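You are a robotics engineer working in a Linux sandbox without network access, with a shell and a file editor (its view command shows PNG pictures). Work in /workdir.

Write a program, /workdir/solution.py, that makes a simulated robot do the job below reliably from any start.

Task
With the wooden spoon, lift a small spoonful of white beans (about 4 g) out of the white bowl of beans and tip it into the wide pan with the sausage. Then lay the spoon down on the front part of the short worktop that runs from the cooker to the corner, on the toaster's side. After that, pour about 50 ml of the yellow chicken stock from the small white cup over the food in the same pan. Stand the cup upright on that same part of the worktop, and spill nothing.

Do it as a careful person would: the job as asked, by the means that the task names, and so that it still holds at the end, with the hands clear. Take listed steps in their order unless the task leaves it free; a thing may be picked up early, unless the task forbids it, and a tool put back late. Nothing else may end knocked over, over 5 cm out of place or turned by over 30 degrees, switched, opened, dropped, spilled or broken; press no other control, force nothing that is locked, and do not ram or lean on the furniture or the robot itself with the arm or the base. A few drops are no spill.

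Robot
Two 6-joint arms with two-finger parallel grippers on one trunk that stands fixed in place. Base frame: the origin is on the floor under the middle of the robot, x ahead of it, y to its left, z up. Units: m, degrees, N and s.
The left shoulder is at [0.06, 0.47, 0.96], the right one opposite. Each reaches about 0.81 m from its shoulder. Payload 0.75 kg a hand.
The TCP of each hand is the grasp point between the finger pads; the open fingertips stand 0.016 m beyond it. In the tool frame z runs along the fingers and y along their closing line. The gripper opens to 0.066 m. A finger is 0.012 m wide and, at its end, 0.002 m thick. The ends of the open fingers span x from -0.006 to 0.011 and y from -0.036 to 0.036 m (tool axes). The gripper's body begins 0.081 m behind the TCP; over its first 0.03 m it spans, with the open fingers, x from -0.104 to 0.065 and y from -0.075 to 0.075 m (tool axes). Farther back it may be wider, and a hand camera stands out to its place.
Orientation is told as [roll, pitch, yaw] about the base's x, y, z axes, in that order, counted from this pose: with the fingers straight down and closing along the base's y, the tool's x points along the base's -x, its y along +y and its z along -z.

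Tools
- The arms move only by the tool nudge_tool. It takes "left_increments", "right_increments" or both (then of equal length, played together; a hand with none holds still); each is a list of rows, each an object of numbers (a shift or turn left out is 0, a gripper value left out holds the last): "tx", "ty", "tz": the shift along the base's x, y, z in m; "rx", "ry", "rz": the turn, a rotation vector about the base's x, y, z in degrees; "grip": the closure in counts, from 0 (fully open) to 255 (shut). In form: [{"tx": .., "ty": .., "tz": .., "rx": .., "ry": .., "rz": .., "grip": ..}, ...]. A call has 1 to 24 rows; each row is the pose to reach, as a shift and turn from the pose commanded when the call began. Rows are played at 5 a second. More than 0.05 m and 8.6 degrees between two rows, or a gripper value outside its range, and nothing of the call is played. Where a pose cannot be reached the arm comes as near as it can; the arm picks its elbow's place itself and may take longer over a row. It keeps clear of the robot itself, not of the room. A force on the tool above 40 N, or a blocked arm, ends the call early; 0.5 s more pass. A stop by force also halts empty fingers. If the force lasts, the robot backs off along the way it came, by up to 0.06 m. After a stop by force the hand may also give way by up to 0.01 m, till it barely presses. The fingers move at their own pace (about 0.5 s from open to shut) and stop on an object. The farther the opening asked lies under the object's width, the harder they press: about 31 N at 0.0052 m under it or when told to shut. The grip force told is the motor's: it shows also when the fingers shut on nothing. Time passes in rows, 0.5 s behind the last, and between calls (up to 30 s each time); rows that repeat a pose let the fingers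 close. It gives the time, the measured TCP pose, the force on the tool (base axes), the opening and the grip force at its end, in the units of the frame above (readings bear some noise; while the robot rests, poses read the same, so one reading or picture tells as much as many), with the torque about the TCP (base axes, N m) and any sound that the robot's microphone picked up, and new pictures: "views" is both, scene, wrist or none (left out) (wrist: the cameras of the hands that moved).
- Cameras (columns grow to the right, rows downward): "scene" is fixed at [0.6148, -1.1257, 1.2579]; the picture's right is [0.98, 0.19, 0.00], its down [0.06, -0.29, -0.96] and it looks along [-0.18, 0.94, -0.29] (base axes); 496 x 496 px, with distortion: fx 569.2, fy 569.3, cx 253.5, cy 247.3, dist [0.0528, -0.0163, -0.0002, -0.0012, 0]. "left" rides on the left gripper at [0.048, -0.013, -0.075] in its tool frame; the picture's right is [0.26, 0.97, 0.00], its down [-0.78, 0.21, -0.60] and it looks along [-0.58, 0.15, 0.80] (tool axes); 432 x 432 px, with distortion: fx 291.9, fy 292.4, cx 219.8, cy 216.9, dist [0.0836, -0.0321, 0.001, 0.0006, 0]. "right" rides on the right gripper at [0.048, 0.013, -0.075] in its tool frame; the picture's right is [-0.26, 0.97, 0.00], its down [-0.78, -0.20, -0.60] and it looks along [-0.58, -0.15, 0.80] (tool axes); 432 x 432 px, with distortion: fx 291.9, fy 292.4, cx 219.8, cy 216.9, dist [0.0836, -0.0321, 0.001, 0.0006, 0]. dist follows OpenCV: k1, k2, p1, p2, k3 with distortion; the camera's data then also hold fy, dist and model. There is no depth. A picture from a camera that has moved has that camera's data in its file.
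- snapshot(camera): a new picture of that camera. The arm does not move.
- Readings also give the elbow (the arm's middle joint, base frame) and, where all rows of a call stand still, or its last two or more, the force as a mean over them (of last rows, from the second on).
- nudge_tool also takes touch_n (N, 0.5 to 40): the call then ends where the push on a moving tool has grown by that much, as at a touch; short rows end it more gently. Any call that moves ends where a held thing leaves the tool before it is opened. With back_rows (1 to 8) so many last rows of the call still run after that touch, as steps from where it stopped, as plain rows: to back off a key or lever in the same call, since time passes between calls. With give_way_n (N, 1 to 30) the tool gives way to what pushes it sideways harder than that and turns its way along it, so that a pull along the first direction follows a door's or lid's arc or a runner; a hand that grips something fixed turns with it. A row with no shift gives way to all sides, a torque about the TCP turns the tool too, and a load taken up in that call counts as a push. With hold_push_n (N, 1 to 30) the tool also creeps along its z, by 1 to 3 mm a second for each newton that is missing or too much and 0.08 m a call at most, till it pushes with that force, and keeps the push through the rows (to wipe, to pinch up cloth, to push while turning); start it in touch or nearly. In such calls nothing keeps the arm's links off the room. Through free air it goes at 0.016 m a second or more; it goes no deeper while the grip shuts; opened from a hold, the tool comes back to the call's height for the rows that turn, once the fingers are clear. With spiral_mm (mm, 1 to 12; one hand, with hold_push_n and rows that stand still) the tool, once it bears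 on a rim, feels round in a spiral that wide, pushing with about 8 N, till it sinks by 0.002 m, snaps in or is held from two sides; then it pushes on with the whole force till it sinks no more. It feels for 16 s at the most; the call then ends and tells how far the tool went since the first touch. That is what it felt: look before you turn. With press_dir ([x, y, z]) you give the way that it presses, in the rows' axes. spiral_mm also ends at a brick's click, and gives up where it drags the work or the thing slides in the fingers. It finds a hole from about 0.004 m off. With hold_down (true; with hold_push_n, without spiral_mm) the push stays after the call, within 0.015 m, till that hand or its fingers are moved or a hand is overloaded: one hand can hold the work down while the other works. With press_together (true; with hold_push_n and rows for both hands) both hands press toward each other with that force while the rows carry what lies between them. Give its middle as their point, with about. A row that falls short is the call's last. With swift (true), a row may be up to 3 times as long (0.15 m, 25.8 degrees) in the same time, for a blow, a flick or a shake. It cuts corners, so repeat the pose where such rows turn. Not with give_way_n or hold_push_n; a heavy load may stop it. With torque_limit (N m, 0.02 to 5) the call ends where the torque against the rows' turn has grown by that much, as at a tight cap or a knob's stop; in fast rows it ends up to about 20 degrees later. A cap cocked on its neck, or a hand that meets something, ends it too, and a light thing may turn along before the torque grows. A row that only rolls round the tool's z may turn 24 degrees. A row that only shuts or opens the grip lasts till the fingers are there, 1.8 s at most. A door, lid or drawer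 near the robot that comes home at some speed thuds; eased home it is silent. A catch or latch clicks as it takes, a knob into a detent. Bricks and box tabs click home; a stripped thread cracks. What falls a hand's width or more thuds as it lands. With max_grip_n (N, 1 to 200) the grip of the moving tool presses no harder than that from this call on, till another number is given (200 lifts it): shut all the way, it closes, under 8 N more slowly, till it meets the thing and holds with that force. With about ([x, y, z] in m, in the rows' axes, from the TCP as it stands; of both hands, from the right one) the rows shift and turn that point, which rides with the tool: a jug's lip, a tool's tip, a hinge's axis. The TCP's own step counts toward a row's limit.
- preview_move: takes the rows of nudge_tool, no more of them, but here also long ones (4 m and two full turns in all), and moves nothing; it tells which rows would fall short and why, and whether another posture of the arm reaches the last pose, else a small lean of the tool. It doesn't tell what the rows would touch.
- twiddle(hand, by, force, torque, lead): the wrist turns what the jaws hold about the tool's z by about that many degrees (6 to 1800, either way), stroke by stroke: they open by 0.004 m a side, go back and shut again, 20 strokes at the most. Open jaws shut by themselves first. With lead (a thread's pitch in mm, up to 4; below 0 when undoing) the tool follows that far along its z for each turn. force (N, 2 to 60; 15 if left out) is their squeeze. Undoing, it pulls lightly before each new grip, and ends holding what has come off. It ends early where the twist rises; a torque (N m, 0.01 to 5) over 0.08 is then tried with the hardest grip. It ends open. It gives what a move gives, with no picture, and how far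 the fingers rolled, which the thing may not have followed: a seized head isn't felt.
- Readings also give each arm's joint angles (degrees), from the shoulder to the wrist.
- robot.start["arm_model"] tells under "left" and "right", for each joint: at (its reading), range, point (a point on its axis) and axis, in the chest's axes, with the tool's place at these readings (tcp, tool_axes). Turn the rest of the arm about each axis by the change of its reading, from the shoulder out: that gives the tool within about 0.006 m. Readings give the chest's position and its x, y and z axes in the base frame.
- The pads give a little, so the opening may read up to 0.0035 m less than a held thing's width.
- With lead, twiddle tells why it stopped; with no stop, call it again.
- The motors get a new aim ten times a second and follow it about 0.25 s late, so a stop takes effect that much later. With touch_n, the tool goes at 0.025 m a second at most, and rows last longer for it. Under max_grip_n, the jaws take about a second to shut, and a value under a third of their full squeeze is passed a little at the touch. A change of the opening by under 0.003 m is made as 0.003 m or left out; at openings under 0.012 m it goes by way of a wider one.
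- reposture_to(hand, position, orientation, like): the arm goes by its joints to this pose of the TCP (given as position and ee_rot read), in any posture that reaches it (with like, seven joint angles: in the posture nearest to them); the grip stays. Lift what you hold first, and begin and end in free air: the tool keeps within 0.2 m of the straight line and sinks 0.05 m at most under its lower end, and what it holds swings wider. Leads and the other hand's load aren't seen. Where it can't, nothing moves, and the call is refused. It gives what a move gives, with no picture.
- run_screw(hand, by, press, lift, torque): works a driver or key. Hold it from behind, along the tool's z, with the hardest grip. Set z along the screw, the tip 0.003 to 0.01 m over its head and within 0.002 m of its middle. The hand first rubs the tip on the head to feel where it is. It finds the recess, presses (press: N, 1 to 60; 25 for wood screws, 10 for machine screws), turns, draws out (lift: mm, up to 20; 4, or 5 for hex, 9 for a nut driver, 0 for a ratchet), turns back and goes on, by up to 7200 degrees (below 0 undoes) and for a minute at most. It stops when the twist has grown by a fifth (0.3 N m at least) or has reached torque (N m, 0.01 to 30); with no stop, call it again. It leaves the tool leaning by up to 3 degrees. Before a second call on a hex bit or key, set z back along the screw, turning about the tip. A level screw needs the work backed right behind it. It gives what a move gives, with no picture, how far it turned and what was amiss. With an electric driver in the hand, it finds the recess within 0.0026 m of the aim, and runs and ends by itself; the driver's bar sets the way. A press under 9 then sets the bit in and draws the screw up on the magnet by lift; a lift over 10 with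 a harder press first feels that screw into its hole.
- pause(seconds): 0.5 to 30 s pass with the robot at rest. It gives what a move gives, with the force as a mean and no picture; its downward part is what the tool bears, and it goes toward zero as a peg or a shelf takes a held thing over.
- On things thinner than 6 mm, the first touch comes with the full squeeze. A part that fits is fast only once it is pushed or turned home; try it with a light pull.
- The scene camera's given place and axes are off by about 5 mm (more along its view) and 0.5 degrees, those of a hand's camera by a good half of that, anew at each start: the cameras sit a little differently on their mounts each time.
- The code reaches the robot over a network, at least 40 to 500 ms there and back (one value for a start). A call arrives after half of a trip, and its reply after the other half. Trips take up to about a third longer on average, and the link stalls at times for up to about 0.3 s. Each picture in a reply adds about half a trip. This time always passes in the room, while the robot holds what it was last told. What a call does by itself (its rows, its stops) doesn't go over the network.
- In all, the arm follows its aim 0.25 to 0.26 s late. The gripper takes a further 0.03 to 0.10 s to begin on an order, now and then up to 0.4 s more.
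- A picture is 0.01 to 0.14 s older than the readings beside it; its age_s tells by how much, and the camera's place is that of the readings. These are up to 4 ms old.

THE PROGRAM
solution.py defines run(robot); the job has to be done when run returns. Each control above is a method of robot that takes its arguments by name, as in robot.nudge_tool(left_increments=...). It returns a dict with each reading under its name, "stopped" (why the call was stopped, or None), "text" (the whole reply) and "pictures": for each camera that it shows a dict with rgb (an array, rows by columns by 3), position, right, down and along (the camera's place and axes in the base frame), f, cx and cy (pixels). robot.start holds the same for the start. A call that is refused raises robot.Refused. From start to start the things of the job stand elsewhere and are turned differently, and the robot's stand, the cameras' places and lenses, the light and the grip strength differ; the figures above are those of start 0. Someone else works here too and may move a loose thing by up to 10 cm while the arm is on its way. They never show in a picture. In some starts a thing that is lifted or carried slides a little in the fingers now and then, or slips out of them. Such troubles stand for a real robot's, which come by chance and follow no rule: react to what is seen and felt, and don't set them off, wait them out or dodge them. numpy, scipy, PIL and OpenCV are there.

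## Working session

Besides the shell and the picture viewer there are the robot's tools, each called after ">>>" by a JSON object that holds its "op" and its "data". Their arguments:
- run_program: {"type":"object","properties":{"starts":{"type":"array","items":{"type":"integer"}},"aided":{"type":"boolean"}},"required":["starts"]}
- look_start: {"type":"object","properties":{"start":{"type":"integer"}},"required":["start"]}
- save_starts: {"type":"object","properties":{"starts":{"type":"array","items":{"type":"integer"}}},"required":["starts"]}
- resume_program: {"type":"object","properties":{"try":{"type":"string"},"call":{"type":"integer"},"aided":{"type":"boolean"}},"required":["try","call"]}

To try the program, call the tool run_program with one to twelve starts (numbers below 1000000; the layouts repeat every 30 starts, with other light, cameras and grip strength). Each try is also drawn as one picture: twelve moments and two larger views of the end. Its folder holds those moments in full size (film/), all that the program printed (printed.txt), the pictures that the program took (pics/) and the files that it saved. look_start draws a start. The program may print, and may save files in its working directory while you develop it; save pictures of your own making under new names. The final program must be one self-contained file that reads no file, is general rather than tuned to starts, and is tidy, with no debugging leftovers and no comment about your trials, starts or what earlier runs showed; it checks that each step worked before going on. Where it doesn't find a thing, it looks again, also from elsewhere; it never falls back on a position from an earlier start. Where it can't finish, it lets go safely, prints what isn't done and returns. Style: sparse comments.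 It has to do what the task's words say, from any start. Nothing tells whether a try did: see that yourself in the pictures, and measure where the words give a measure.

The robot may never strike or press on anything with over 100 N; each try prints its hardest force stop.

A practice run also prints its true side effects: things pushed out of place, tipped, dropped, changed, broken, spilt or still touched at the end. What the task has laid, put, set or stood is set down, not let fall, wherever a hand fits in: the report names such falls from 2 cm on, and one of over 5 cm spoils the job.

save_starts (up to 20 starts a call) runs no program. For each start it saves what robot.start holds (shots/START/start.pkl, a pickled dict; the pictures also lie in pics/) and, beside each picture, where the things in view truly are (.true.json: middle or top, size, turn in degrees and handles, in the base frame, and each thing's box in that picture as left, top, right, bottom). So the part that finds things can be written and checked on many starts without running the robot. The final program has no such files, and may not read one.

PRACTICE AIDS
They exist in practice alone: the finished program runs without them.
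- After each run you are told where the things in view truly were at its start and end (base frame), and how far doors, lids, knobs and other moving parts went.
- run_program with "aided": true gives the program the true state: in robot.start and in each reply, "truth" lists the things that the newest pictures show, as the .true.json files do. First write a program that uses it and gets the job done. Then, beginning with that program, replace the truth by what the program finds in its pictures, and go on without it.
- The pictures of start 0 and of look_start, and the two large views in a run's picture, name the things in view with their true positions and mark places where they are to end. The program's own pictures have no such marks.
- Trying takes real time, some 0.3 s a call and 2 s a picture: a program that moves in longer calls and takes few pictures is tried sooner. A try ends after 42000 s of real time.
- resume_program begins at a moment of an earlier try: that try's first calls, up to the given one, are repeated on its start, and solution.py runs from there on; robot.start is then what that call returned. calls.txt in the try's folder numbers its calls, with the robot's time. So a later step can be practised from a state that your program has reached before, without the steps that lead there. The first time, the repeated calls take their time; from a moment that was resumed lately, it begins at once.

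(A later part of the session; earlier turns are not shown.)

```bash
cd /workdir && cat src/10_core.py src/20_find.py
```

```text
"""Spoon beans into the pan, pour stock over them, and put spoon and cup back on the worktop.

The right arm does the work. It first calibrates its joints on the worktop's speckle, so that
everything after is measured by its camera and planned in one consistent frame. The left hand's
camera counts the beans on the spoon and keeps an eye on the pan.
"""
from itertools import product

import cv2
import numpy as np
from scipy.ndimage import binary_fill_holes, map_coordinates
from scipy.optimize import brentq, least_squares
from scipy.spatial.transform import Rotation

X, Y, Z = np.eye(3)
DOWN = np.diag([-1.0, 1.0, -1.0])

SHOULDER = {'right': np.array([0.06, -0.47, 0.96]), 'left': np.array([0.06, 0.47, 0.96])}
UPPER_ARM, CRANK, FOREARM, HAND = 0.3059, 11.31, 0.3, 0.2
# Narrower than the joints' ranges: a stretched elbow reads false forces and a straight wrist flips.
JOINT_LOW = np.array([-172, -100, 48, -120, 16, -168.0])
JOINT_HIGH = np.array([172, 68, 170, 120, 122, 168.0])

TOP = 0.914


class Trouble(Exception):
    """A step did not work."""


class Lost(Trouble):
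    """The held thing left the fingers."""


def unit(v):
    v = np.asarray(v, float)
    return v / np.linalg.norm(v, axis=-1, keepdims=True)


def spin(rotvec):
    return cv2.Rodrigues(np.radians(np.asarray(rotvec, float)))[0]


def turn(axis, degrees):
    return spin(degrees * np.asarray(axis))


def rotvec(R):
    return Rotation.from_matrix(R).as_rotvec(degrees=True)


def level(heading):
    return np.array([np.cos(np.radians(heading)), np.sin(np.radians(heading)), 0.0])


def bearing(v):
    return np.degrees(np.arctan2(v[1], v[0]))


def apart(a, b):
    return np.linalg.norm((a - b)[..., :2], axis=-1)


def at_height(p, z):
    return np.array([p[0], p[1], z])


def aim(heading, lean=0.0, roll=0.0):
    """Tool axes with the camera facing the heading and the fingers leaning that way."""
    return turn(Z, heading) @ turn(X, roll) @ turn(Y, -lean) @ DOWN


def ring(centre, radius, n=72, axes=np.eye(3), ahead=0.0):
    t = np.arange(n) * 2 * np.pi / n + ahead
    return centre + radius * (np.outer(np.cos(t), axes[:, 0]) + np.outer(np.sin(t), axes[:, 1]))


# ---------------------------------------------------------------- kinematics

def forward(side, q):
    upper = turn(Z, q[0]) @ turn(Y, q[1])
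    fore = upper @ turn(Y, q[2])
    R = fore @ Rotation.from_euler('ZYZ', q[3:], degrees=True).as_matrix()
    return SHOULDER[side] + upper @ turn(Y, CRANK) @ Z * UPPER_ARM + fore @ Z * FOREARM + R @ Z * HAND, R


def inverse(side, p, R):
    w = p - R[:, 2] * HAND - SHOULDER[side]
    c = np.clip((w @ w - UPPER_ARM ** 2 - FOREARM ** 2) / (2 * UPPER_ARM * FOREARM), -1, 1)
    bend = np.arccos(c)
    rise = np.arctan2(np.hypot(w[0], w[1]), w[2]) - np.arctan2(FOREARM * np.sin(bend), UPPER_ARM + FOREARM * c)
    q = [bearing(w), np.degrees(rise) - CRANK, np.degrees(bend) + CRANK]
    M = (turn(Z, q[0]) @ turn(Y, q[1] + q[2])).T @ R
    return np.r_[q, np.degrees([np.arctan2(M[1, 2], M[0, 2]), np.arccos(np.clip(M[2, 2], -1, 1)),
                                np.arctan2(M[2, 1], -M[2, 0])])]


class Model:
    """How the hand and its camera truly lie against the motors' readings."""

    # joints 2 to 6 (degrees), camera tilt (degrees), tool shift and height of the stand (m)
    SPREAD = np.array([0.6, 0.8, 3.0, 1.2, 3.0, 0.3, 0.3, 0.004, 0.003, 0.005, 0.008])

    def __init__(self, side, x=np.zeros(11), camera_shift=np.zeros(3)):
        self.side, self.x, self.camera_shift = side, x, camera_shift
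        self.offsets, self.camera_tilt = np.r_[0, x[:5]], spin([x[5], x[6], 0])
        self.tool_shift, self.lift = x[7:10], x[10] * Z

    def true(self, p, R):
        p, R = forward(self.side, inverse(self.side, p, R) + self.offsets)
        return p + R @ self.tool_shift + self.lift, R

    def joints(self, p, R):
        return inverse(self.side, p - R @ self.tool_shift - self.lift, R) - self.offsets

    def reaches(self, *poses, spare=2.0):
        joints = (self.joints(*pose) for pose in poses)
        return all((q > JOINT_LOW + spare).all() and (q < JOINT_HIGH - spare).all() for q in joints)


def read_pose(reply, side):
    R = Rotation.from_euler('xyz', reply[side + '_ee_rot'], degrees=True).as_matrix() @ DOWN
    return np.array(reply[side + '_position'], float), R


# ---------------------------------------------------------------- pictures

class Picture:
    """A picture of a hand's camera, placed in the room by the model."""

    def __init__(self, reply, model):
        self.lens = lens = reply['pictures'][model.side]
        self.rgb = np.asarray(lens['rgb'], np.float32)
        self.read = p, R = read_pose(reply, model.side)
        self.width = reply[model.side + '_width']
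        axes = Rotation.from_matrix(np.array([lens['right'], lens['down'], lens['along']]).T).as_matrix()
        self.mount = R.T @ (np.asarray(lens['position']) - p), R.T @ axes
        self.place(model)

    def place(self, model, slip=np.zeros(6)):
        p, R = model.true(*self.read)
        self.hand = p, R = p + slip[:3], spin(slip[3:]) @ R
        self.eye = p + R @ (self.mount[0] + model.camera_shift)
        self.axes = R @ model.camera_tilt @ self.mount[1]

    def from_tool(self, points):
        return self.hand[0] + np.asarray(points) @ self.hand[1].T

    def to_tool(self, points):
        return (np.asarray(points) - self.hand[0]) @ self.hand[1]

    def project(self, points):
        v = (np.asarray(points) - self.eye) @ self.axes
        depth = np.maximum(v[..., 2], 1e-4)
        x, y = v[..., 0] / depth, v[..., 1] / depth
        k1, k2, p1, p2 = self.lens['dist'][:4]
        r2 = np.minimum(x * x + y * y, 2.0)
        g = 1 + k1 * r2 + k2 * r2 * r2
        u = self.lens['f'] * (x * g + 2 * p1 * x * y + p2 * (r2 + 2 * x * x)) + self.lens['cx']
        w = self.lens['fy'] * (y * g + p1 * (r2 + 2 * y * y) + 2 * p2 * x * y) + self.lens['cy']
        return np.clip(np.stack([u, w], -1), -5000, 5000)

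    def rays(self, pixels):
        lens = self.lens
        K = np.array([[lens['f'], 0, lens['cx']], [0, lens['fy'], lens['cy']], [0, 0, 1.0]])
        xy = cv2.undistortPoints(np.asarray(pixels, float).reshape(-1, 1, 2), K, np.asarray(lens['dist'], float))
        return np.c_[xy[:, 0], np.ones(len(xy))] @ self.axes.T

    def on_plane(self, pixels, z):
        rays = self.rays(pixels)
        return self.eye + rays * ((z - self.eye[2]) / np.minimum(rays[:, 2], -1e-3))[:, None]

    def sample(self, image, points):
        return cv2.remap(np.asarray(image, np.float32), self.project(points).astype(np.float32), None, cv2.INTER_LINEAR)

    def colours(self, tint, blur=0.8):
        """Brightness, redness and yellowness, the last two as log ratios against the worktop's tint."""
        r, g, b = np.moveaxis(cv2.GaussianBlur(self.rgb, (0, 0), blur) + 6, 2, 0)
        return (r + g + b) / 3 - 6, np.log(r / g) - tint[0], np.log(g / b) - tint[1]

    def tint(self):
        light, red, yellow = self.colours((0, 0))
        bright = light > 0.6 * np.percentile(light, 95)
        return np.array([np.median(red[bright]), np.median(yellow[bright])])


class Grid:
    """A level raster over the room; rows run along y and columns along x."""

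    def __init__(self, x0, x1, y0, y1, step):
        self.origin, self.step = np.array([x0, y0]), step
        self.xy = np.stack(np.meshgrid(np.arange(x0, x1, step), np.arange(y0, y1, step)), -1)

    def points(self, z):
        return np.dstack([self.xy, np.full(self.xy.shape[:2], z)])

    def place(self, cells, z):
        xy = self.origin + self.step * np.asarray(cells, float)
        return np.concatenate([xy, np.full(xy.shape[:-1] + (1,), z)], -1)


def shrink(mask, n):
    return cv2.erode(mask.astype(np.uint8), cv2.getStructuringElement(cv2.MORPH_ELLIPSE, (n, n))) > 0


def grow(mask, n):
    return cv2.dilate(mask.astype(np.uint8), cv2.getStructuringElement(cv2.MORPH_ELLIPSE, (n, n))) > 0


def blobs(mask, least):
    """Masks of the connected parts with at least so many cells, the largest first."""
    n, labels, stats, _ = cv2.connectedComponentsWithStats(mask.astype(np.uint8))
    order = sorted(range(1, n), key=lambda i: -stats[i, cv2.CC_STAT_AREA])
    return [labels == i for i in order if stats[i, cv2.CC_STAT_AREA] >= least]


def cells(mask):
    return np.argwhere(mask)[:, ::-1].astype(float)


def contrast(image, on, ahead, reach):
    """For rows of outline pixels: by how much the image is higher on the left of their way."""
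    way = unit(ahead - on + 1e-9)
    inward = reach * np.stack([way[..., 1], -way[..., 0]], -1)
    left, right = (cv2.remap(image, (on + side * inward).astype(np.float32), None, cv2.INTER_LINEAR,
                             borderValue=np.nan) for side in (1, -1))
    return np.nan_to_num(left - right)


def lattice(middle, spans, counts):
    return middle + np.stack(np.meshgrid(*map(np.linspace, np.negative(spans), spans, counts)), -1).reshape(-1, len(spans))


def fit_outline(image, outline, x, spread, reaches, least, usable=None, signed=True):
    """Adjust x till outline(x) lies on the image's edges.

    outline(x) gives pixels on the edge and pixels a little farther along it, with the higher values on the
    left of that way. Returns x and, for each point, whether an edge of at least that slope was met there.
    """
    start = x = np.asarray(x, float)
    for reach in reaches:
        on, ahead = outline(x)
        way = unit(ahead - on + 1e-9)
        normal = np.stack([way[:, 1], -way[:, 0]], 1)
        steps = np.arange(-reach, reach + 0.01, 0.25)
        probes = on[:, None] + steps[:, None] * normal[:, None]
        slope = 4 * np.gradient(map_coordinates(image, [probes[..., 1], probes[..., 0]], order=1, cval=np.nan), axis=1)
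        slope = cv2.GaussianBlur(np.nan_to_num(slope), (7, 1), 1.5)
        slope = slope if signed else np.abs(slope)
        best = (slope * (1 - 0.4 * (steps / reach) ** 2)).argmax(1)
        found = on + steps[best, None] * normal
        good = (slope[np.arange(len(on)), best] > least) & (best > 0) & (best < len(steps) - 1)
        if usable is not None:
            good &= map_coordinates(usable.astype(np.uint8), [found[:, 1], found[:, 0]], order=0) > 0

        def misses(v):
            return ((outline(v)[0] - found) * normal).sum(1)

        def misfit(v, soft=max(0.5, reach / 4 * (reach > 5))):
            miss = misses(v)[good] / soft
            return np.r_[soft * np.sign(miss) * np.sqrt(np.log1p(miss ** 2)), 0.5 * (v - start) / spread]

        x = least_squares(misfit, x, x_scale=spread).x
    return x, good & (np.abs(misses(x)) < 1.2)


# ---------------------------------------------------------------- calibration

WORKTOP = Grid(0.22, 0.78, -0.85, -0.05, 0.00125)
PATCH = 13


def stone(picture, tint):
    light, red, yellow = picture.colours(tint, 1.0)
    return shrink(grow((light > 45) & (np.abs(red) < 0.08) & (np.abs(yellow) < 0.12), 5), 9)


def speckle(picture, tint):
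    """The worktop's texture as seen from straight above, and where it is visible."""
    points = WORKTOP.points(TOP)
    sight = points - picture.eye
    near = (sight ** 2).sum(2) / np.abs(sight[..., 2]) < 0.9
    seen = ((picture.sample(stone(picture, tint), points) > 0.99) & near).astype(np.float32)
    texture = picture.sample(np.log(picture.rgb.mean(2) + 6), points)
    texture -= cv2.GaussianBlur(texture * seen, (0, 0), 6) / (cv2.GaussianBlur(seen, (0, 0), 6) + 1e-6)
    return cv2.GaussianBlur(texture * seen, (0, 0), 0.9) * seen, seen


def match_speckle(a, b, reach):
    """Cells of two speckle maps that show the same spot."""
    size, edge = 2 * PATCH + 1, PATCH + reach
    both = (cv2.blur(a[1], (size, size)) > 0.85) & (cv2.blur(b[1], (size, size)) > (0.85 if reach < 10 else 0.3))
    pairs = []
    for row in range(edge, both.shape[0] - edge, 11):
        for col in range(edge, both.shape[1] - edge, 11):
            if not both[row, col]:
                continue
            score = cv2.matchTemplate(b[0][row - edge:row + edge + 1, col - edge:col + edge + 1],
                                      a[0][row - PATCH:row + PATCH + 1, col - PATCH:col + PATCH + 1],
                                      cv2.TM_CCOEFF_NORMED)
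            _, peak, _, (i, j) = cv2.minMaxLoc(score)
            if peak > 0.55 and 0 < i < 2 * reach and 0 < j < 2 * reach:
                fine = [0.5 * (lo - hi) / (lo - 2 * peak + hi - 1e-9) for lo, hi in
                        ((score[j, i - 1], score[j, i + 1]), (score[j - 1, i], score[j + 1, i]))]
                pairs.append((col, row, col + i - reach + fine[0], row + j - reach + fine[1]))
    pairs = np.array(pairs, float).reshape(-1, 4)
    if len(pairs) < 14:
        return pairs[:0]
    _, agree = cv2.findHomography(pairs[:, :2], pairs[:, 2:], cv2.RANSAC, 1.5 if reach > 10 else 0.7)
    return pairs[agree[:, 0] > 0] if agree is not None and agree.sum() >= 14 else pairs[:0]


def calibrate_joints(pictures, tint, model):
    """Fit the model so that all pictures agree on the worktop; also tells how many pictures took part."""
    spread = np.r_[Model.SPREAD, np.tile([0.0004] * 3 + [0.08] * 3, len(pictures))]
    x = np.r_[model.x, np.zeros(6 * len(pictures))] / spread

    def place_all(v):
        placed = Model(model.side, (v * spread)[:11], model.camera_shift)
        for picture, slip in zip(pictures, (v * spread)[11:].reshape(-1, 6)):
            picture.place(placed, slip)
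        return placed

    for reach in (36, 8, 4):
        place_all(x)
        maps = [speckle(picture, tint) for picture in pictures]
        links = []
        for i in range(len(pictures)):
            for j in range(max(0, i - 2) if reach > 10 else 0, i):
                pairs = match_speckle(maps[i], maps[j], reach)
                if len(pairs):
                    pairs = pairs[::len(pairs) // 40 + 1]
                    links.append([(k, (WORKTOP.place(c, TOP) - pictures[k].eye) @ pictures[k].axes)
                                  for k, c in ((i, pairs[:, :2]), (j, pairs[:, 2:]))])
        if not links:
            return model, 0

        def spots(k, rays):
            rays = rays @ pictures[k].axes.T
            return pictures[k].eye[:2] + rays[:, :2] * (TOP - pictures[k].eye[2]) / rays[:, 2:]

        def misfit(v):
            place_all(v)
            gaps = np.concatenate([(spots(*a) - spots(*b)).ravel() for a, b in links]) / 0.0004
            return np.r_[gaps / (1 + gaps ** 2 / 4) ** 0.25, v]

        x = least_squares(misfit, x, max_nfev=12).x
    return place_all(x), len({k for link in links for k, _ in link})


def calibrate_fingers(pictures, model):
    """Find the camera's place against the open fingertips, which stay dark in every picture."""
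    picture = pictures[-1]
    image = np.mean([np.minimum(p.rgb.mean(2), 100) for p in pictures], 0)
    image = cv2.GaussianBlur(image.astype(np.float32), (0, 0), 0.8)
    half = picture.width / 2 - 0.0005
    corners = np.array([[0.011, half + 0.0125, 0.005], [0.011, half, 0.016], [0.001, half, 0.016],
                        [-0.0048, half, -0.010]])
    t = np.linspace(0.15, 0.85, 10)[:, None]
    sides = [(a, b) for c in (corners[::-1], corners * [1, -1, 1]) for a, b in zip(c, c[1:])]
    on, ahead = (np.vstack([a + (b - a) * (t + d) for a, b in sides]) for d in (0, 0.01))

    def outline(shift):
        return picture.project(picture.from_tool(on - shift)), picture.project(picture.from_tool(ahead - shift))

    shift, good = fit_outline(image, outline, np.zeros(3), np.full(3, 0.004), (22, 10, 4, 3), 3.0)
    note('fingers', np.round(shift * 1000, 1), good.mean())  #D
    if good.mean() < 0.5:
        return model
    x = model.x.copy()
    x[7:10] -= shift
    return Model(model.side, x, model.camera_shift + shift)


# ---------------------------------------------------------------- finding things

SPOON_LENGTH, HEAD_LENGTH, HEAD_WIDTH = 0.326, 0.075, 0.0516
HANDLE_HEIGHT, HEAD_HEIGHT = 0.007, 0.011
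CUP_RADIUS, CUP_HEIGHT = 0.0248, 0.072
BOWL_RADIUS, BOWL_HEIGHT = 0.074, 0.072
CUP_SHAPE = ((0.0243, 0.0725), (CUP_RADIUS, 0.071), (0.024, 0.008), (0.021, 0.001))
BOWL_SHAPE = ((BOWL_RADIUS, 0.071), (0.071, 0.052), (0.065, 0.034), (0.053, 0.016))

COUNTER = Grid(0.2, 0.76, -0.8, -0.04, 0.001)
HOB = Grid(0.25, 0.85, -0.2, 0.4, 0.003)


def wood(picture, tint):
    light, red, yellow = picture.colours(tint)
    return (light > 30) & (red > 0.1) & (red < 0.42) & (yellow > 0.06) & (yellow < 0.65)


def stock(picture, tint):
    light, red, yellow = picture.colours(tint)
    return (light > 35) & (yellow > 0.6) & (yellow > 2.8 * red)


def find_edges(pictures, tint):
    """The worktop's front edge (x) and its edge at the cooker (y), or None."""
    seen = np.max([picture.sample(stone(picture, tint), COUNTER.points(TOP)) for picture in pictures], 0) > 0.9
    for top in blobs(shrink(seen, 21), 20000)[:1]:
        x, y = COUNTER.xy[top].T
        front = np.percentile(x[(y > -0.55) & (y < -0.25)], 0.5) - 0.013
        return front, np.percentile(y[x < front + 0.2], 99.5) + 0.013
    return None


def find_spoon(picture, tint):
    """The middle of the spoon's head and the level way from handle to head, on the worktop or the bowl, or None."""
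    for rest in (TOP, TOP + BOWL_HEIGHT):
        z = rest + HANDLE_HEIGHT
        for blob in blobs(picture.sample(wood(picture, tint), COUNTER.points(z)) > 0.5, 3000)[:4]:
            head = blobs(grow(shrink(binary_fill_holes(blob), 27), 27), 2300)
            if not head or head[0].sum() > 4000:
                continue
            handle = cells(blob & ~grow(head[0], 15))
            if len(handle) < 600:
                continue
            *way, x, y = cv2.fitLine(handle.astype(np.float32), cv2.DIST_HUBER, 0, 0.01, 0.01).ravel()
            straight = np.abs((handle - [x, y]) @ [way[1], -way[0]]) < 10
            anchor, way = COUNTER.place([x, y], z), np.r_[way, 0.0]
            middle = picture.on_plane(picture.project(COUNTER.place(cells(head[0]).mean(0), z)), rest + HEAD_HEIGHT)[0]
            way *= np.sign((middle - anchor) @ way)
            if straight.sum() > 600 and abs((middle - anchor) @ np.cross(Z, way)) < 0.008:
                return at_height(anchor + way * ((middle - anchor) @ way), rest + HEAD_HEIGHT), way
    return None


def handle_shift(picture, tint, head, way):
    """How far to the side the lying spoon's handle is found, or None if it is not about in its place."""
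    across = np.cross(Z, way)
    strip = Grid(HEAD_LENGTH / 2 - SPOON_LENGTH, -0.05, -0.016, 0.016, 0.0005)
    points = head - Z * (HEAD_HEIGHT - HANDLE_HEIGHT) + strip.xy @ [way, across]
    mask = picture.sample(wood(picture, tint), points)
    width = mask.sum(0) * strip.step
    whole = (width > 0.007) & (width < 0.016) & (mask[0] + mask[-1] == 0)
    if whole.sum() * strip.step < 0.03:
        return None
    return across * np.median(np.average(strip.xy[:, whole, 1], 0, mask[:, whole]))


def silhouette(picture, foot, shape):
    """The points that outline an upright round thing, counted from its foot, and points just ahead of them."""
    on = np.vstack([ring(Z * h, r) for r, h in shape])
    hull = on[cv2.convexHull(picture.project(foot + on).astype(np.float32), returnPoints=False)[::-1, 0]]
    hull = np.vstack([hull, hull[:1]])
    run = np.r_[0, np.cumsum(np.linalg.norm(np.diff(picture.project(foot + hull), axis=0), axis=1))]
    along = np.linspace(0, run[-1], 90, endpoint=False)
    return [np.stack([np.interp(along + d, run, c) for c in hull.T], 1) for d in (0, 0.5)]


def fit_china(picture, guess, shape, search):
    """Where a white round thing stands near the guess, and the share of its outline that was seen."""
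    image = np.log(cv2.GaussianBlur(picture.rgb[..., 2], (0, 0), 0.7) + 10)
    lit = shrink(picture.rgb.mean(2) > 0.3 * np.percentile(picture.rgb.mean(2), 90), 3)
    foot = at_height(guess, TOP)
    on, ahead = silhouette(picture, foot, shape)
    places = Grid(-search, search, -search, search, 0.0015).points(0).reshape(-1, 1, 3) + foot
    edges = contrast(image, picture.project(places + on), picture.project(places + ahead), 1.5)
    foot = places[np.clip(edges, -0.1, 0.3).mean(1).argmax(), 0]
    on, ahead = silhouette(picture, foot, shape)

    def outline(v):
        return [picture.project(v[:3] + points * [v[3], v[3], 1]) for points in (on, ahead)]

    v, good = fit_outline(image, outline, [*foot, 1], np.array([0.01, 0.01, 0.0002, 0.005]), (4, 3), 0.04, lit)
    return at_height(v, TOP), good.mean()


def find_cup(picture, tint):
    """The middle of the cup's foot, or None."""
    mask = picture.sample(stock(picture, tint), COUNTER.points(TOP + 0.05)) > 0.5
    fits = [fit_china(picture, COUNTER.place(cells(blob).mean(0), TOP), CUP_SHAPE, 0.03)
            for blob in blobs(shrink(mask, 5), 60)[:3]]
    foot, seen = max(fits, key=lambda fit: fit[1], default=(None, 0))
    return foot if seen > 0.5 else None


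def find_bowl(picture, tint, least=0.45):
    """The middle of the bowl's foot, or None."""
    light, red, yellow = picture.colours(tint, 1.5)
    points = COUNTER.points(TOP + BOWL_HEIGHT - 0.01)[::3, ::3]
    bright = light > 0.55 * np.percentile(light, 95)
    china = picture.sample(bright & (yellow < -0.07), points)
    beans = picture.sample(bright & (yellow > 0.04) & (yellow < 0.35) & (red > -0.02) & (red < 0.12), points)
    radius = 0.003 * np.hypot(*np.mgrid[-26:27, -26:27])
    wall, middle = ((radius > 0.06) & (radius < 0.075)).astype(np.float32), (radius < 0.035).astype(np.float32)
    score = (cv2.filter2D(china, -1, wall / wall.sum(), borderType=cv2.BORDER_CONSTANT)
             * (0.3 + cv2.filter2D(beans, -1, middle / middle.sum(), borderType=cv2.BORDER_CONSTANT)))
    foot, seen = fit_china(picture, points.reshape(-1, 3)[score.argmax()], BOWL_SHAPE, 0.03)
    return foot if seen > least and score.max() > least / 3 else None


def find_food(picture, tint):
    """The middle of the sausage in the pan, or None."""
    light, red, yellow = picture.colours(tint, 1.0)
    meat = (light > 45) & (red > 0.13) & (red < 0.55) & (yellow < 0.2)
    mask = picture.sample(meat, HOB.points(TOP + 0.03)) > 0.5
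    for blob in blobs(shrink(grow(mask, 9), 13), 1500)[:1]:
        (x, y), radius = cv2.minEnclosingCircle(cells(blob).astype(np.float32))
        if 0.09 < radius * HOB.step < 0.16:
            return HOB.place([x, y], TOP + 0.03)
    return None


def food_shift(before, now, pan):
    """How far the food has clearly moved between two pictures from one place."""
    views = [picture.sample(picture.rgb[..., 0], pan + Grid(-r, r, -r, r, 0.002).points(0))
             for picture, r in ((now, 0.2), (before, 0.09))]
    score = cv2.matchTemplate(*(v - cv2.GaussianBlur(v, (0, 0), 5) for v in views), cv2.TM_CCORR_NORMED)
    _, best, _, cell = cv2.minMaxLoc(score)
    note('food', round(best, 2), round(score[50:61, 50:61].max(), 2), np.array(cell) - 55)  #D
    return np.r_[np.array(cell) - 55, 0] * 0.002 * (best > max(0.3, 1.3 * score[50:61, 50:61].max()))


def bean_level(pictures, bowl):
    """The height at which two views of the beans agree best."""
    disc = Grid(-0.04, 0.04, -0.04, 0.04, 0.0008)
    inside = np.linalg.norm(disc.xy, axis=2) < 0.04
    heights = np.arange(TOP + 0.015, TOP + BOWL_HEIGHT, 0.001)
    logs = [np.log(cv2.GaussianBlur(picture.rgb.mean(2), (0, 0), 0.8) + 6) for picture in pictures]
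    scores = []
    for z in heights:
        views = [picture.sample(image, disc.points(z) + at_height(bowl, 0)) for picture, image in zip(pictures, logs)]
        scores.append(np.corrcoef([(v - cv2.GaussianBlur(v, (0, 0), 10))[inside] for v in views])[0, 1])
    note('bean level', heights[np.argmax(scores)], np.max(scores))  #D
    return heights[np.argmax(scores)] if np.max(scores) > 0.3 else None
```

```bash
cd /workdir && cat src/22_held.py src/23_count.py src/26_room.py src/30_arm.py src/40_job.py
```

```text
# ---------------------------------------------------------------- the spoon in the hand

PAD = 0.004
HANDLE_SHAPE = (-0.29, -0.23, -0.17, -0.12, -0.08, -0.04), (0.005, 0.0056, 0.006, 0.0055, 0.005, 0.0046)


def head_rim(t):
    """Points on the rim of the spoon's head, in the spoon's frame."""
    return np.stack([HEAD_LENGTH / 2 * np.cos(t), HEAD_WIDTH / 2 * np.sin(t) * (1 + 0.115 * np.cos(t)), 0 * t + 0.0035], -1)


def seat_depth(opening):
    """The fingers close in toward their tips, so the opening tells how deep the handle lies."""
    return 0.010 - (0.0092 - opening) / 0.26


def seat_pose(seat):
    """The spoon's pose in the tool frame, from its lever, its place on the pads, and its lean, yaw and roll."""
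    seat = np.asarray(seat, float)
    R = DOWN @ Rotation.from_euler('YZX', seat[..., 3:], degrees=True).as_matrix()
    return np.stack([0 * seat[..., 0] + PAD, seat[..., 1], seat[..., 2]], -1) + R[..., 0] * seat[..., :1], R


def held_outline(picture, seats):
    """For each seat: pixels on the spoon's edge, pixels just ahead of them, and which the fingers leave in view."""
    origin, R = seat_pose(seats)
    eye = np.einsum('ni,nij->nj', picture.to_tool(picture.eye) - origin, R)
    along = np.linspace(0.06, -0.06, 40) - seats[:, :1]
    side = unit(np.cross(eye, X))[:, None] * np.interp(along, *HANDLE_SHAPE)[..., None]
    t = np.radians(np.linspace(-150, 150, 50))
    axis, rims = along[..., None] * X, [np.broadcast_to(head_rim(t + d), (len(seats), 50, 3)) for d in (0, 0.01)]
    on = np.concatenate([axis + side, axis - side, rims[0]], 1)
    ahead = np.concatenate([axis + side - 1e-4 * X, axis - side + 1e-4 * X, rims[1]], 1)
    on, ahead = (np.einsum('nij,nkj->nki', R, points) + origin[:, None] for points in (on, ahead))
    eye = picture.to_tool(picture.eye)
    past = eye + (on - eye) * ((eye[0] - 0.014) / np.maximum(eye[0] - on[..., :1], 1e-3))
    gap = picture.width / 2 + 0.125 * (0.016 - past[..., 2])
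    seen = (on[..., 0] > 0.016) | ((on[..., 0] < -0.014) & (past[..., 1] < gap - 0.0008) & (on[..., 1] < 0.002))
    return picture.project(picture.from_tool(on)), picture.project(picture.from_tool(ahead)), seen


def fit_seat(picture, tint, guess):
    """How the spoon sits in the fingers, and the share of its outline that was seen."""
    r, g, _ = np.moveaxis(cv2.GaussianBlur(picture.rgb, (0, 0), 0.8), 2, 0)
    image = (r - np.exp(tint[0]) * g) / (cv2.GaussianBlur(g, (0, 0), 6) + 25)
    seat = np.r_[guess[0], -0.0005, seat_depth(picture.width) - 0.002, 20, 0, guess[5]]
    for reach, spans, counts in ((4, (0, 0, 0.004, 30, 0, 0), (1, 1, 3, 41, 1, 1)),
                                 (2, (0, 0.0006, 0.002, 2.5, 0.3, 14), (1, 3, 3, 7, 3, 5))):
        seats = lattice(seat, spans, counts)
        on, ahead, seen = held_outline(picture, seats)
        score = (np.clip(contrast(image, on, ahead, reach), -0.1, 0.12) * seen).sum(1)
        seat = seats[(score - 0.01 * np.abs(seats - guess)[:, [3, 5]].sum(1)).argmax()]
    seen = held_outline(picture, seat[None])[2][0]
    seat, good = fit_outline(image, lambda v: [part[0, seen] for part in held_outline(picture, v[None])[:2]], seat,
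                             np.array([0.001, 0.0003, 0.002, 3, 0.3, 2]), (4, 3), 0.012)
    return seat, good.mean()


DISH = Grid(-0.044, 0.044, -0.032, 0.032, 0.0005)
BEAN_AREA = 1.15e-4


def find_dish(picture, head, axes):
    """The spoon's head as seen from straight above, or None."""
    r, _, b = np.moveaxis(cv2.GaussianBlur(picture.rgb, (0, 0), 0.8), 2, 0)
    image = (r - b) / np.percentile(r - b, 99)
    t = np.radians(np.linspace(-160, 160, 60))

    def outline(v):
        return [picture.project(v[..., None, :3] + head_rim(t + d) @ axes.T @ turn(Z, -v.flat[3])) for d in (0, 0.01)]

    places = lattice(np.r_[head, 0], (0.06, 0.06, 0.015, 0), (41, 41, 3, 1))
    place = places[np.clip(contrast(image, *outline(places), 4), -0.1, 0.3).sum(1).argmax()]
    place, good = fit_outline(image, outline, place, np.array([0.004, 0.004, 0.01, 4]), (6, 4, 3), 0.03)
    note('dish', np.round(place - np.r_[head, 0], 3), good.mean())  #D
    if good.mean() < 0.45:
        return None
    return picture.sample(picture.rgb, place[:3] + DISH.points(0.0035) @ (turn(Z, place[3]) @ axes).T)


def count_beans(dish):
    """The number of beans on the spoon's head, reckoned both by their bright middles and by their area."""
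    x, y = np.moveaxis(DISH.xy / [HEAD_LENGTH / 2, HEAD_WIDTH / 2], 2, 0)
    out = np.hypot(x, y / (1 + 0.115 * x))
    r, _, b = np.moveaxis(cv2.GaussianBlur(dish, (0, 0), 1.5) + 6, 2, 0)
    pale = np.log(b / r)
    pale -= np.percentile(pale[out < 0.9], 30)
    beans = grow(shrink((pale > 0.25) & (b > 1.1 * np.percentile(b[out < 0.9], 30)) & (out < 1.0) & (x > -0.8), 7), 7)
    bumps = (cv2.GaussianBlur(np.log(b), (0, 0), 4) - cv2.GaussianBlur(np.log(b), (0, 0), 9) > 0.24) & (out < 0.92)
    beans = np.any([np.zeros_like(beans)] + [blob for blob in blobs(beans, 160) if bumps[blob].any()], 0)
    relief = b * beans / np.percentile(b[beans], 90) if beans.any() else 0 * b
    relief = cv2.GaussianBlur(relief, (0, 0), 5) - cv2.GaussianBlur(relief, (0, 0), 9)
    middles = (relief >= cv2.dilate(relief, cv2.getStructuringElement(cv2.MORPH_ELLIPSE, (19, 19)))) & (relief > 0.04) & beans
    note('beans', middles.sum(), round(beans.sum() * DISH.step ** 2 / BEAN_AREA, 1))  #D
    count_beans.masks = beans, middles  #D
    return (middles.sum() + beans.sum() * DISH.step ** 2 / BEAN_AREA) / 2


# ---------------------------------------------------------------- keeping clear

PAN_RADIUS, PAN_RIM, FOOD_TOP = 0.157, 0.99, 0.944


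def box(xs, ys, zs):
    return np.stack(np.meshgrid(xs, ys, zs), -1).reshape(-1, 3)


BODY = np.vstack([box((-0.027, 0.027), np.linspace(-0.077, 0.077, 9), (-0.081, -0.111)),
                  box((-0.11, -0.06), (-0.025, 0.025), (-0.1, -0.155)),
                  box((0.035, 0.067), (-0.005, 0.033), (-0.07, -0.11)),
                  box((-0.03, 0.03), (-0.03, 0.03), np.linspace(-0.13, -0.23, 5))])


def hand_shape(opening):
    """Points that wrap the hand, in the tool frame."""
    return np.vstack([BODY] + [box((-0.006 - 0.15 * back, 0.011 + 0.1 * back),
                                   np.array([-1, 1]) * (opening / 2 + 0.003 + 0.3 * back), 0.016 - back)
                               for back in np.linspace(0, 0.09, 7)])


def placed(pose, points):
    return pose[0] + points @ pose[1].T


class Room:
    """The worktop's edges, the line behind which it is crowded, and where things were last seen."""

    def __init__(self, front, side):
        self.front, self.side, self.back = front, side, front + 0.275
        self.bowl = self.cup = self.spoon = self.pan = None

    def on_front(self, p):
        return 0.03 < p[0] - self.front < 0.3 and 0.03 < self.side - p[1] < 0.48

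    def solids(self, points):
        """For each thing: its name, how far the points lie beside it, and its height."""
        x, y, _ = points.T
        yield 'back', np.maximum(self.back - x, y - self.side + 0.04), 1.11
        yield 'robot', apart(points, SHOULDER['right']) - 0.07, 1.3
        if self.bowl is not None:
            yield 'bowl', apart(points, self.bowl) - BOWL_RADIUS, TOP + BOWL_HEIGHT
        if self.cup is not None:
            yield 'cup', apart(points, self.cup) - CUP_RADIUS, TOP + CUP_HEIGHT
        if self.spoon is not None:
            head, way = self.spoon
            along = np.clip((points - head) @ way, HEAD_LENGTH / 2 - SPOON_LENGTH, 0.012)
            half = np.where(along > -0.02, HEAD_WIDTH / 2, 0.007)
            yield 'spoon', apart(points, head + along[:, None] * way) - half, head[2] + 0.004
        if self.pan is not None:
            r = apart(points, self.pan)
            sector = 0.82 * np.abs(y - self.pan[1]) - 0.57 * np.abs(x - self.pan[0])
            yield 'pan', r - PAN_RADIUS, FOOD_TOP
            yield 'pan', np.abs(r - PAN_RADIUS + 0.003) - 0.008, PAN_RIM
            yield 'pan', np.max([PAN_RADIUS - r, r - 0.47, sector], 0), np.interp(r, (0.16, 0.3), (0.995, 1.02))

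    def sunk(self, points, margin, skip=()):
        """How far the points have to rise to stay the margin clear of all things but those named."""
        return max((height + margin - points[:, 2])[beside < margin].max(initial=-1.0)
                   for name, beside, height in self.solids(points) if name not in skip)


# ---------------------------------------------------------------- moving

OPEN, SHUT = 0, 255
FRICTION = np.array([0.15, 0.85, 0.45, 0.2, 0.2, 0.1])


def counts_for(opening):
    return round(SHUT * (1 - opening / 0.066))


def between(a, b, step=0.03, degrees=6.0):
    """Poses on the straight way from a to b, without a."""
    shift, w = b[0] - a[0], rotvec(b[1] @ a[1].T)
    n = int(np.ceil(max(1, np.linalg.norm(shift) / step, np.linalg.norm(w) / degrees)))
    return [(a[0] + shift * k / n, spin(w * k / n) @ a[1]) for k in range(1, n + 1)]


def raised(pose, by):
    return pose[0] + Z * by, pose[1]


def backed(pose, by):
    return pose[0] - pose[1][:, 2] * by, pose[1]


class Arm:
    """An arm, moved in true poses."""

    def __init__(self, robot, side):
        self.robot, self.side, self.reply, self.model = robot, side, robot.start, Model(side)
        self.lead, self.trim = np.zeros(6), np.zeros(6)
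        self.home, self.holds = self.read, None
        self.start_anew()

    def start_anew(self):
        self.order = self.read
        self.aimed = inverse(self.side, *self.order)

    @property
    def read(self):
        return read_pose(self.reply, self.side)

    @property
    def pose(self):
        return self.model.true(*self.read)

    @property
    def goal(self):
        return self.model.true(*forward(self.side, self.aimed))

    @property
    def width(self):
        return self.reply[self.side + '_width']

    def follow(self, poses, grip=None, free=True):
        """Play the poses as rows, leading the joints by their friction and sag."""
        if not self.model.reaches(*poses, spare=-4):
            raise Trouble('a pose is out of reach')
        orders, last = [], self.order
        for pose in poses:
            q = self.model.joints(*pose)
            self.lead = np.clip(self.lead + 2 * (q - self.aimed), -FRICTION, FRICTION)
            self.aimed = q
            orders += between(last, forward(self.side, q + self.lead + self.trim), 0.048, 8.4)
            last = orders[-1]
        for first in range(0, len(orders), 24):
            part = orders[first:first + 24]
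            rows = [dict(zip(('tx', 'ty', 'tz', 'rx', 'ry', 'rz'),
                             np.r_[p - self.order[0], rotvec(R @ self.order[1].T)].tolist())) for p, R in part]
            if grip is not None:
                rows[0]['grip'] = grip
            self.reply = self.robot.nudge_tool(**{self.side + '_increments': rows})
            self.order = part[-1]
            log('move', self.reply, side=self.side, aimed=self.aimed, order=self.order, x=self.model.x, shift=self.model.camera_shift)  #D
            stopped = self.reply['stopped'] or ('out of reach' in self.reply['text'] and 'the arm fell short')
            if stopped:
                note('stopped:', self.reply['stopped'], [s for s in self.reply['text'].split('\n') if 'reach' in s])  #D
                self.start_anew()
                raise (Lost if 'left the tool' in stopped else Trouble)(stopped)
        if free:
            self.trim = np.clip(self.trim + 0.7 * (self.aimed - inverse(self.side, *self.read)), -3, 3)
        note('   err', np.round((self.pose[0] - self.goal[0]) * 1000, 1), np.round(rotvec(self.pose[1] @ self.goal[1].T), 1), self.reply[self.side + '_wrist_force'], self.width)  #D

    def go(self, *poses, step=0.03, degrees=6.0, **options):
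        """Move through the poses in straight lines."""
        poses = [self.goal, *poses]
        self.follow([p for a, b in zip(poses, poses[1:]) for p in between(a, b, step, degrees)], **options)

    def swing(self, pose, **options):
        """Move to the pose joint by joint, well above everything."""
        start, end = self.aimed, self.model.joints(*pose)
        if np.allclose(start, end, atol=0.3) and not options:
            return
        n = max(len(between(self.goal, pose, 0.036, 7.0)), int(np.abs(end - start).max() / 7))
        self.follow([self.model.true(*forward(self.side, q)) for q in np.linspace(start, end, n + 1)[1:]], **options)

    def carry(self, pose, clear, pace=1.0):
        """Move a load smoothly round the shoulder to the pose, in as low a bow as leaves each pose clear."""
        start, base = self.goal, SHOULDER[self.side]
        a, b = (backed(end, HAND)[0] - base for end in (start, pose))
        sweep, reach = bearing(b) - bearing(a), max(np.linalg.norm(a), np.linalg.norm(b), 0.555)
        b, short = turn(Z, -sweep) @ b, rotvec(turn(Z, -sweep) @ pose[1] @ start[1].T)
        turns = [short, short - 360 * unit(short)] if np.linalg.norm(short) > 150 else [short]
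        for bow, tuck, lag, w in product(np.arange(0, 0.13, 0.02), (0, 0.04, 0.08, 0.12), (1, 0.5, 2), turns):
            span = apart(start[0], pose[0]) + abs(start[0] - pose[0])[2] + 2 * bow + tuck
            poses, n = [], int(max(span / 0.02, np.linalg.norm(w) / 4 * max(lag, 1 / lag)) / pace)
            for s in 0.5 - 0.5 * np.cos(np.linspace(0, np.pi, n + 4)[1:]):
                wrist = a + (b - a) * s + (Z * bow - level(bearing(a)) * tuck) * np.sin(np.pi * s)
                wrist[:2] *= min(1, np.sqrt(max(reach ** 2 - wrist[2] ** 2, 0.01)) / np.hypot(*wrist[:2]))
                R = turn(Z, sweep * s) @ spin(w * s ** lag) @ start[1]
                poses.append(backed((base + turn(Z, sweep * s) @ wrist, R), -HAND))
            if self.model.reaches(*poses, spare=-2) and all(map(clear, poses)):
                return self.follow(poses)
        raise Trouble('there is no free way to carry the load')

    def rise(self):
        """Go straight up, over the things on the worktop."""
        p, R = self.goal
        self.go((at_height(p, max(p[2], TOP + 0.13)), R), step=0.02)

    def go_home(self):
        self.swing(self.model.true(*self.home))

    def settle(self, within=0.001, tries=4):
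        """Trim the order till the readings show the hand at its goal."""
        for _ in range(tries):
            (p, R), goal = self.pose, self.goal
            if np.linalg.norm(p - goal[0]) < within and np.linalg.norm(rotvec(R @ goal[1].T)) < 600 * within:
                break
            self.follow([goal])

    def set_grip(self, counts):
        self.follow([self.goal] * 3, grip=counts, free=False)
        return self.width

    def sight(self, distance, ahead):
        """The point in the tool frame that the camera shows so far off, so far ahead of the fingers' way."""
        eye = np.array([0.05, 0.013 if self.side == 'right' else -0.013, -0.073])
        return eye + unit([-ahead, -7.7 * eye[1], 1]) * distance

    def gaze(self, target, heading, distance, lean=0, ahead=0.45):
        """The steepest pose in reach that shows the target, by default between the open fingertips."""
        for R in (aim(heading, lean + more) for more in range(0, 75, 3)):
            pose = target - R @ self.sight(distance, ahead), R
            if self.model.reaches(pose):
                return pose
        raise Trouble('no view of the place is in reach')

    def look(self):
        shot = self.robot.snapshot(camera=self.side)
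        log('look', {**self.reply, **shot}, side=self.side, x=self.model.x, shift=self.model.camera_shift)  #D
        return Picture({**self.reply, 'pictures': shot['pictures']}, self.model)


# ---------------------------------------------------------------- the job

SURVEY = [(np.array(p), aim(*angles)) for p, angles in (
    ((0.33, -0.36, 1.15), (0, -6)), ((0.33, -0.27, 1.10), (-40, 0)), ((0.36, -0.2, 1.10), (-70, 10)),
    ((0.38, -0.33, 1.12), (-30, -15)), ((0.28, -0.42, 1.07), (15, 10)), ((0.33, -0.55, 1.10), (65, 0, 10)),
    ((0.33, -0.2, 1.15), (45, -5)))]
PAN_VIEWS = [(np.array(p), aim(*angles)) for p, angles in (
    ((0.33, -0.08, 1.16), (45, 18)), ((0.40, -0.12, 1.18), (60, 20)), ((0.27, -0.02, 1.18), (20, 20)))]
FINDERS = {'spoon': find_spoon, 'bowl': find_bowl, 'cup': find_cup, 'pan': find_food}


def radial(p, side='right'):
    return bearing(p - SHOULDER[side])


def middle(found):
    return found[0] - found[1] * 0.06 if isinstance(found, tuple) else found


class Cook:
    """The two arms and what is known of the room."""

    def __init__(self, robot):
        self.robot, self.arm, self.helper = robot, Arm(robot, 'right'), Arm(robot, 'left')
        self.room = self.tint = self.post = self.pan_picture = None

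    def survey(self):
        arm = self.arm
        pictures = [Picture(arm.reply, arm.model)]
        self.tint = pictures[0].tint()
        for shift in (0, 0.04):
            for p, R in SURVEY:
                arm.swing((p + X * shift, R))
                pictures.append(arm.look())
                tag('survey')  #D
            model, linked = calibrate_joints(pictures, self.tint, calibrate_fingers(pictures, arm.model))
            edges = find_edges(pictures, self.tint)
            note('model', linked, model.x, edges)  #D
            if linked >= 6 and edges:
                break
        else:
            raise Trouble('the worktop was not recognised')
        arm.model, self.room = model, Room(*edges)
        for name in ('spoon', 'bowl', 'cup'):
            sightings = (FINDERS[name](picture, self.tint) for picture in pictures)
            setattr(self.room, name, next((found for found in sightings if found is not None), None))
        self.find_pan()

    def find_pan(self):
        """Locate the pan, and picture it with the left hand to notice later if it was moved."""
        self.locate('pan')
        self.post = self.helper.gaze(self.room.pan, radial(self.room.pan, 'left') - 10, 0.38, 20, 0.25)
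        self.helper.swing(self.post)
        self.pan_picture = self.helper.look()

    def pan_moved(self):
        self.helper.swing(self.post)
        picture = self.helper.look()
        tag('post')  #D
        shift = food_shift(self.pan_picture, picture, self.room.pan)
        if shift.any():
            self.room.pan, self.pan_picture = self.room.pan + shift, picture
        return shift.any()

    def views(self, name):
        """Poses from which to look for the thing, the likeliest first."""
        known = getattr(self.room, name)
        if name == 'pan':
            yield from PAN_VIEWS
        elif known is not None:
            heading = bearing(known[1]) if name == 'spoon' else radial(known)
            for aside, distance in ((0, 0.2), (-35, 0.23), (35, 0.23)):
                try:
                    yield self.arm.gaze(at_height(middle(known), 0.96), heading + aside, distance, -3)
                except Trouble:
                    pass
        yield from SURVEY

    def locate(self, name):
        """Look for the thing; tells the picture that showed it."""
        for pose in self.views(name):
            self.arm.swing(pose, grip=OPEN)
            picture = self.arm.look()
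            found = FINDERS[name](picture, self.tint)
            tag(name); note(name, found)  #D
            if found is not None:
                setattr(self.room, name, found)
                return picture
        raise Trouble(f'the {name} is not to be seen')

    def watch(self, name):
        """Look at the thing till two looks agree; tells the last picture."""
        last = None
        for _ in range(6):
            picture = self.locate(name)
            place = middle(getattr(self.room, name))
            if last is not None and apart(place, last) < 0.004:
                return picture
            last = place
        raise Trouble(f'the {name} does not stay in one place')


class Chore:
    """Work with a thing in the right hand; points(pose) wraps hand and thing."""

    def __init__(self, cook):
        self.cook, self.arm, self.helper, self.room = cook, cook.arm, cook.helper, cook.room

    def clear(self, pose, margin, skip=()):
        return self.room.sunk(self.points(pose), margin, skip) <= 0

    def fits(self, poses, margin, skip=()):
        return self.arm.model.reaches(*poses) and all(self.clear(pose, margin, skip) for pose in poses)

    def carry(self, pose, pace=1.0):
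        """Carry the thing to the pose, no nearer to anything than at the two ends."""
        margin = next((m for m in (0.01, 0.005, 0) if all(self.clear(end, m + 0.001) for end in (self.arm.goal, pose))), -0.01)
        self.arm.carry(pose, lambda passed: self.clear(passed, margin), pace)
```

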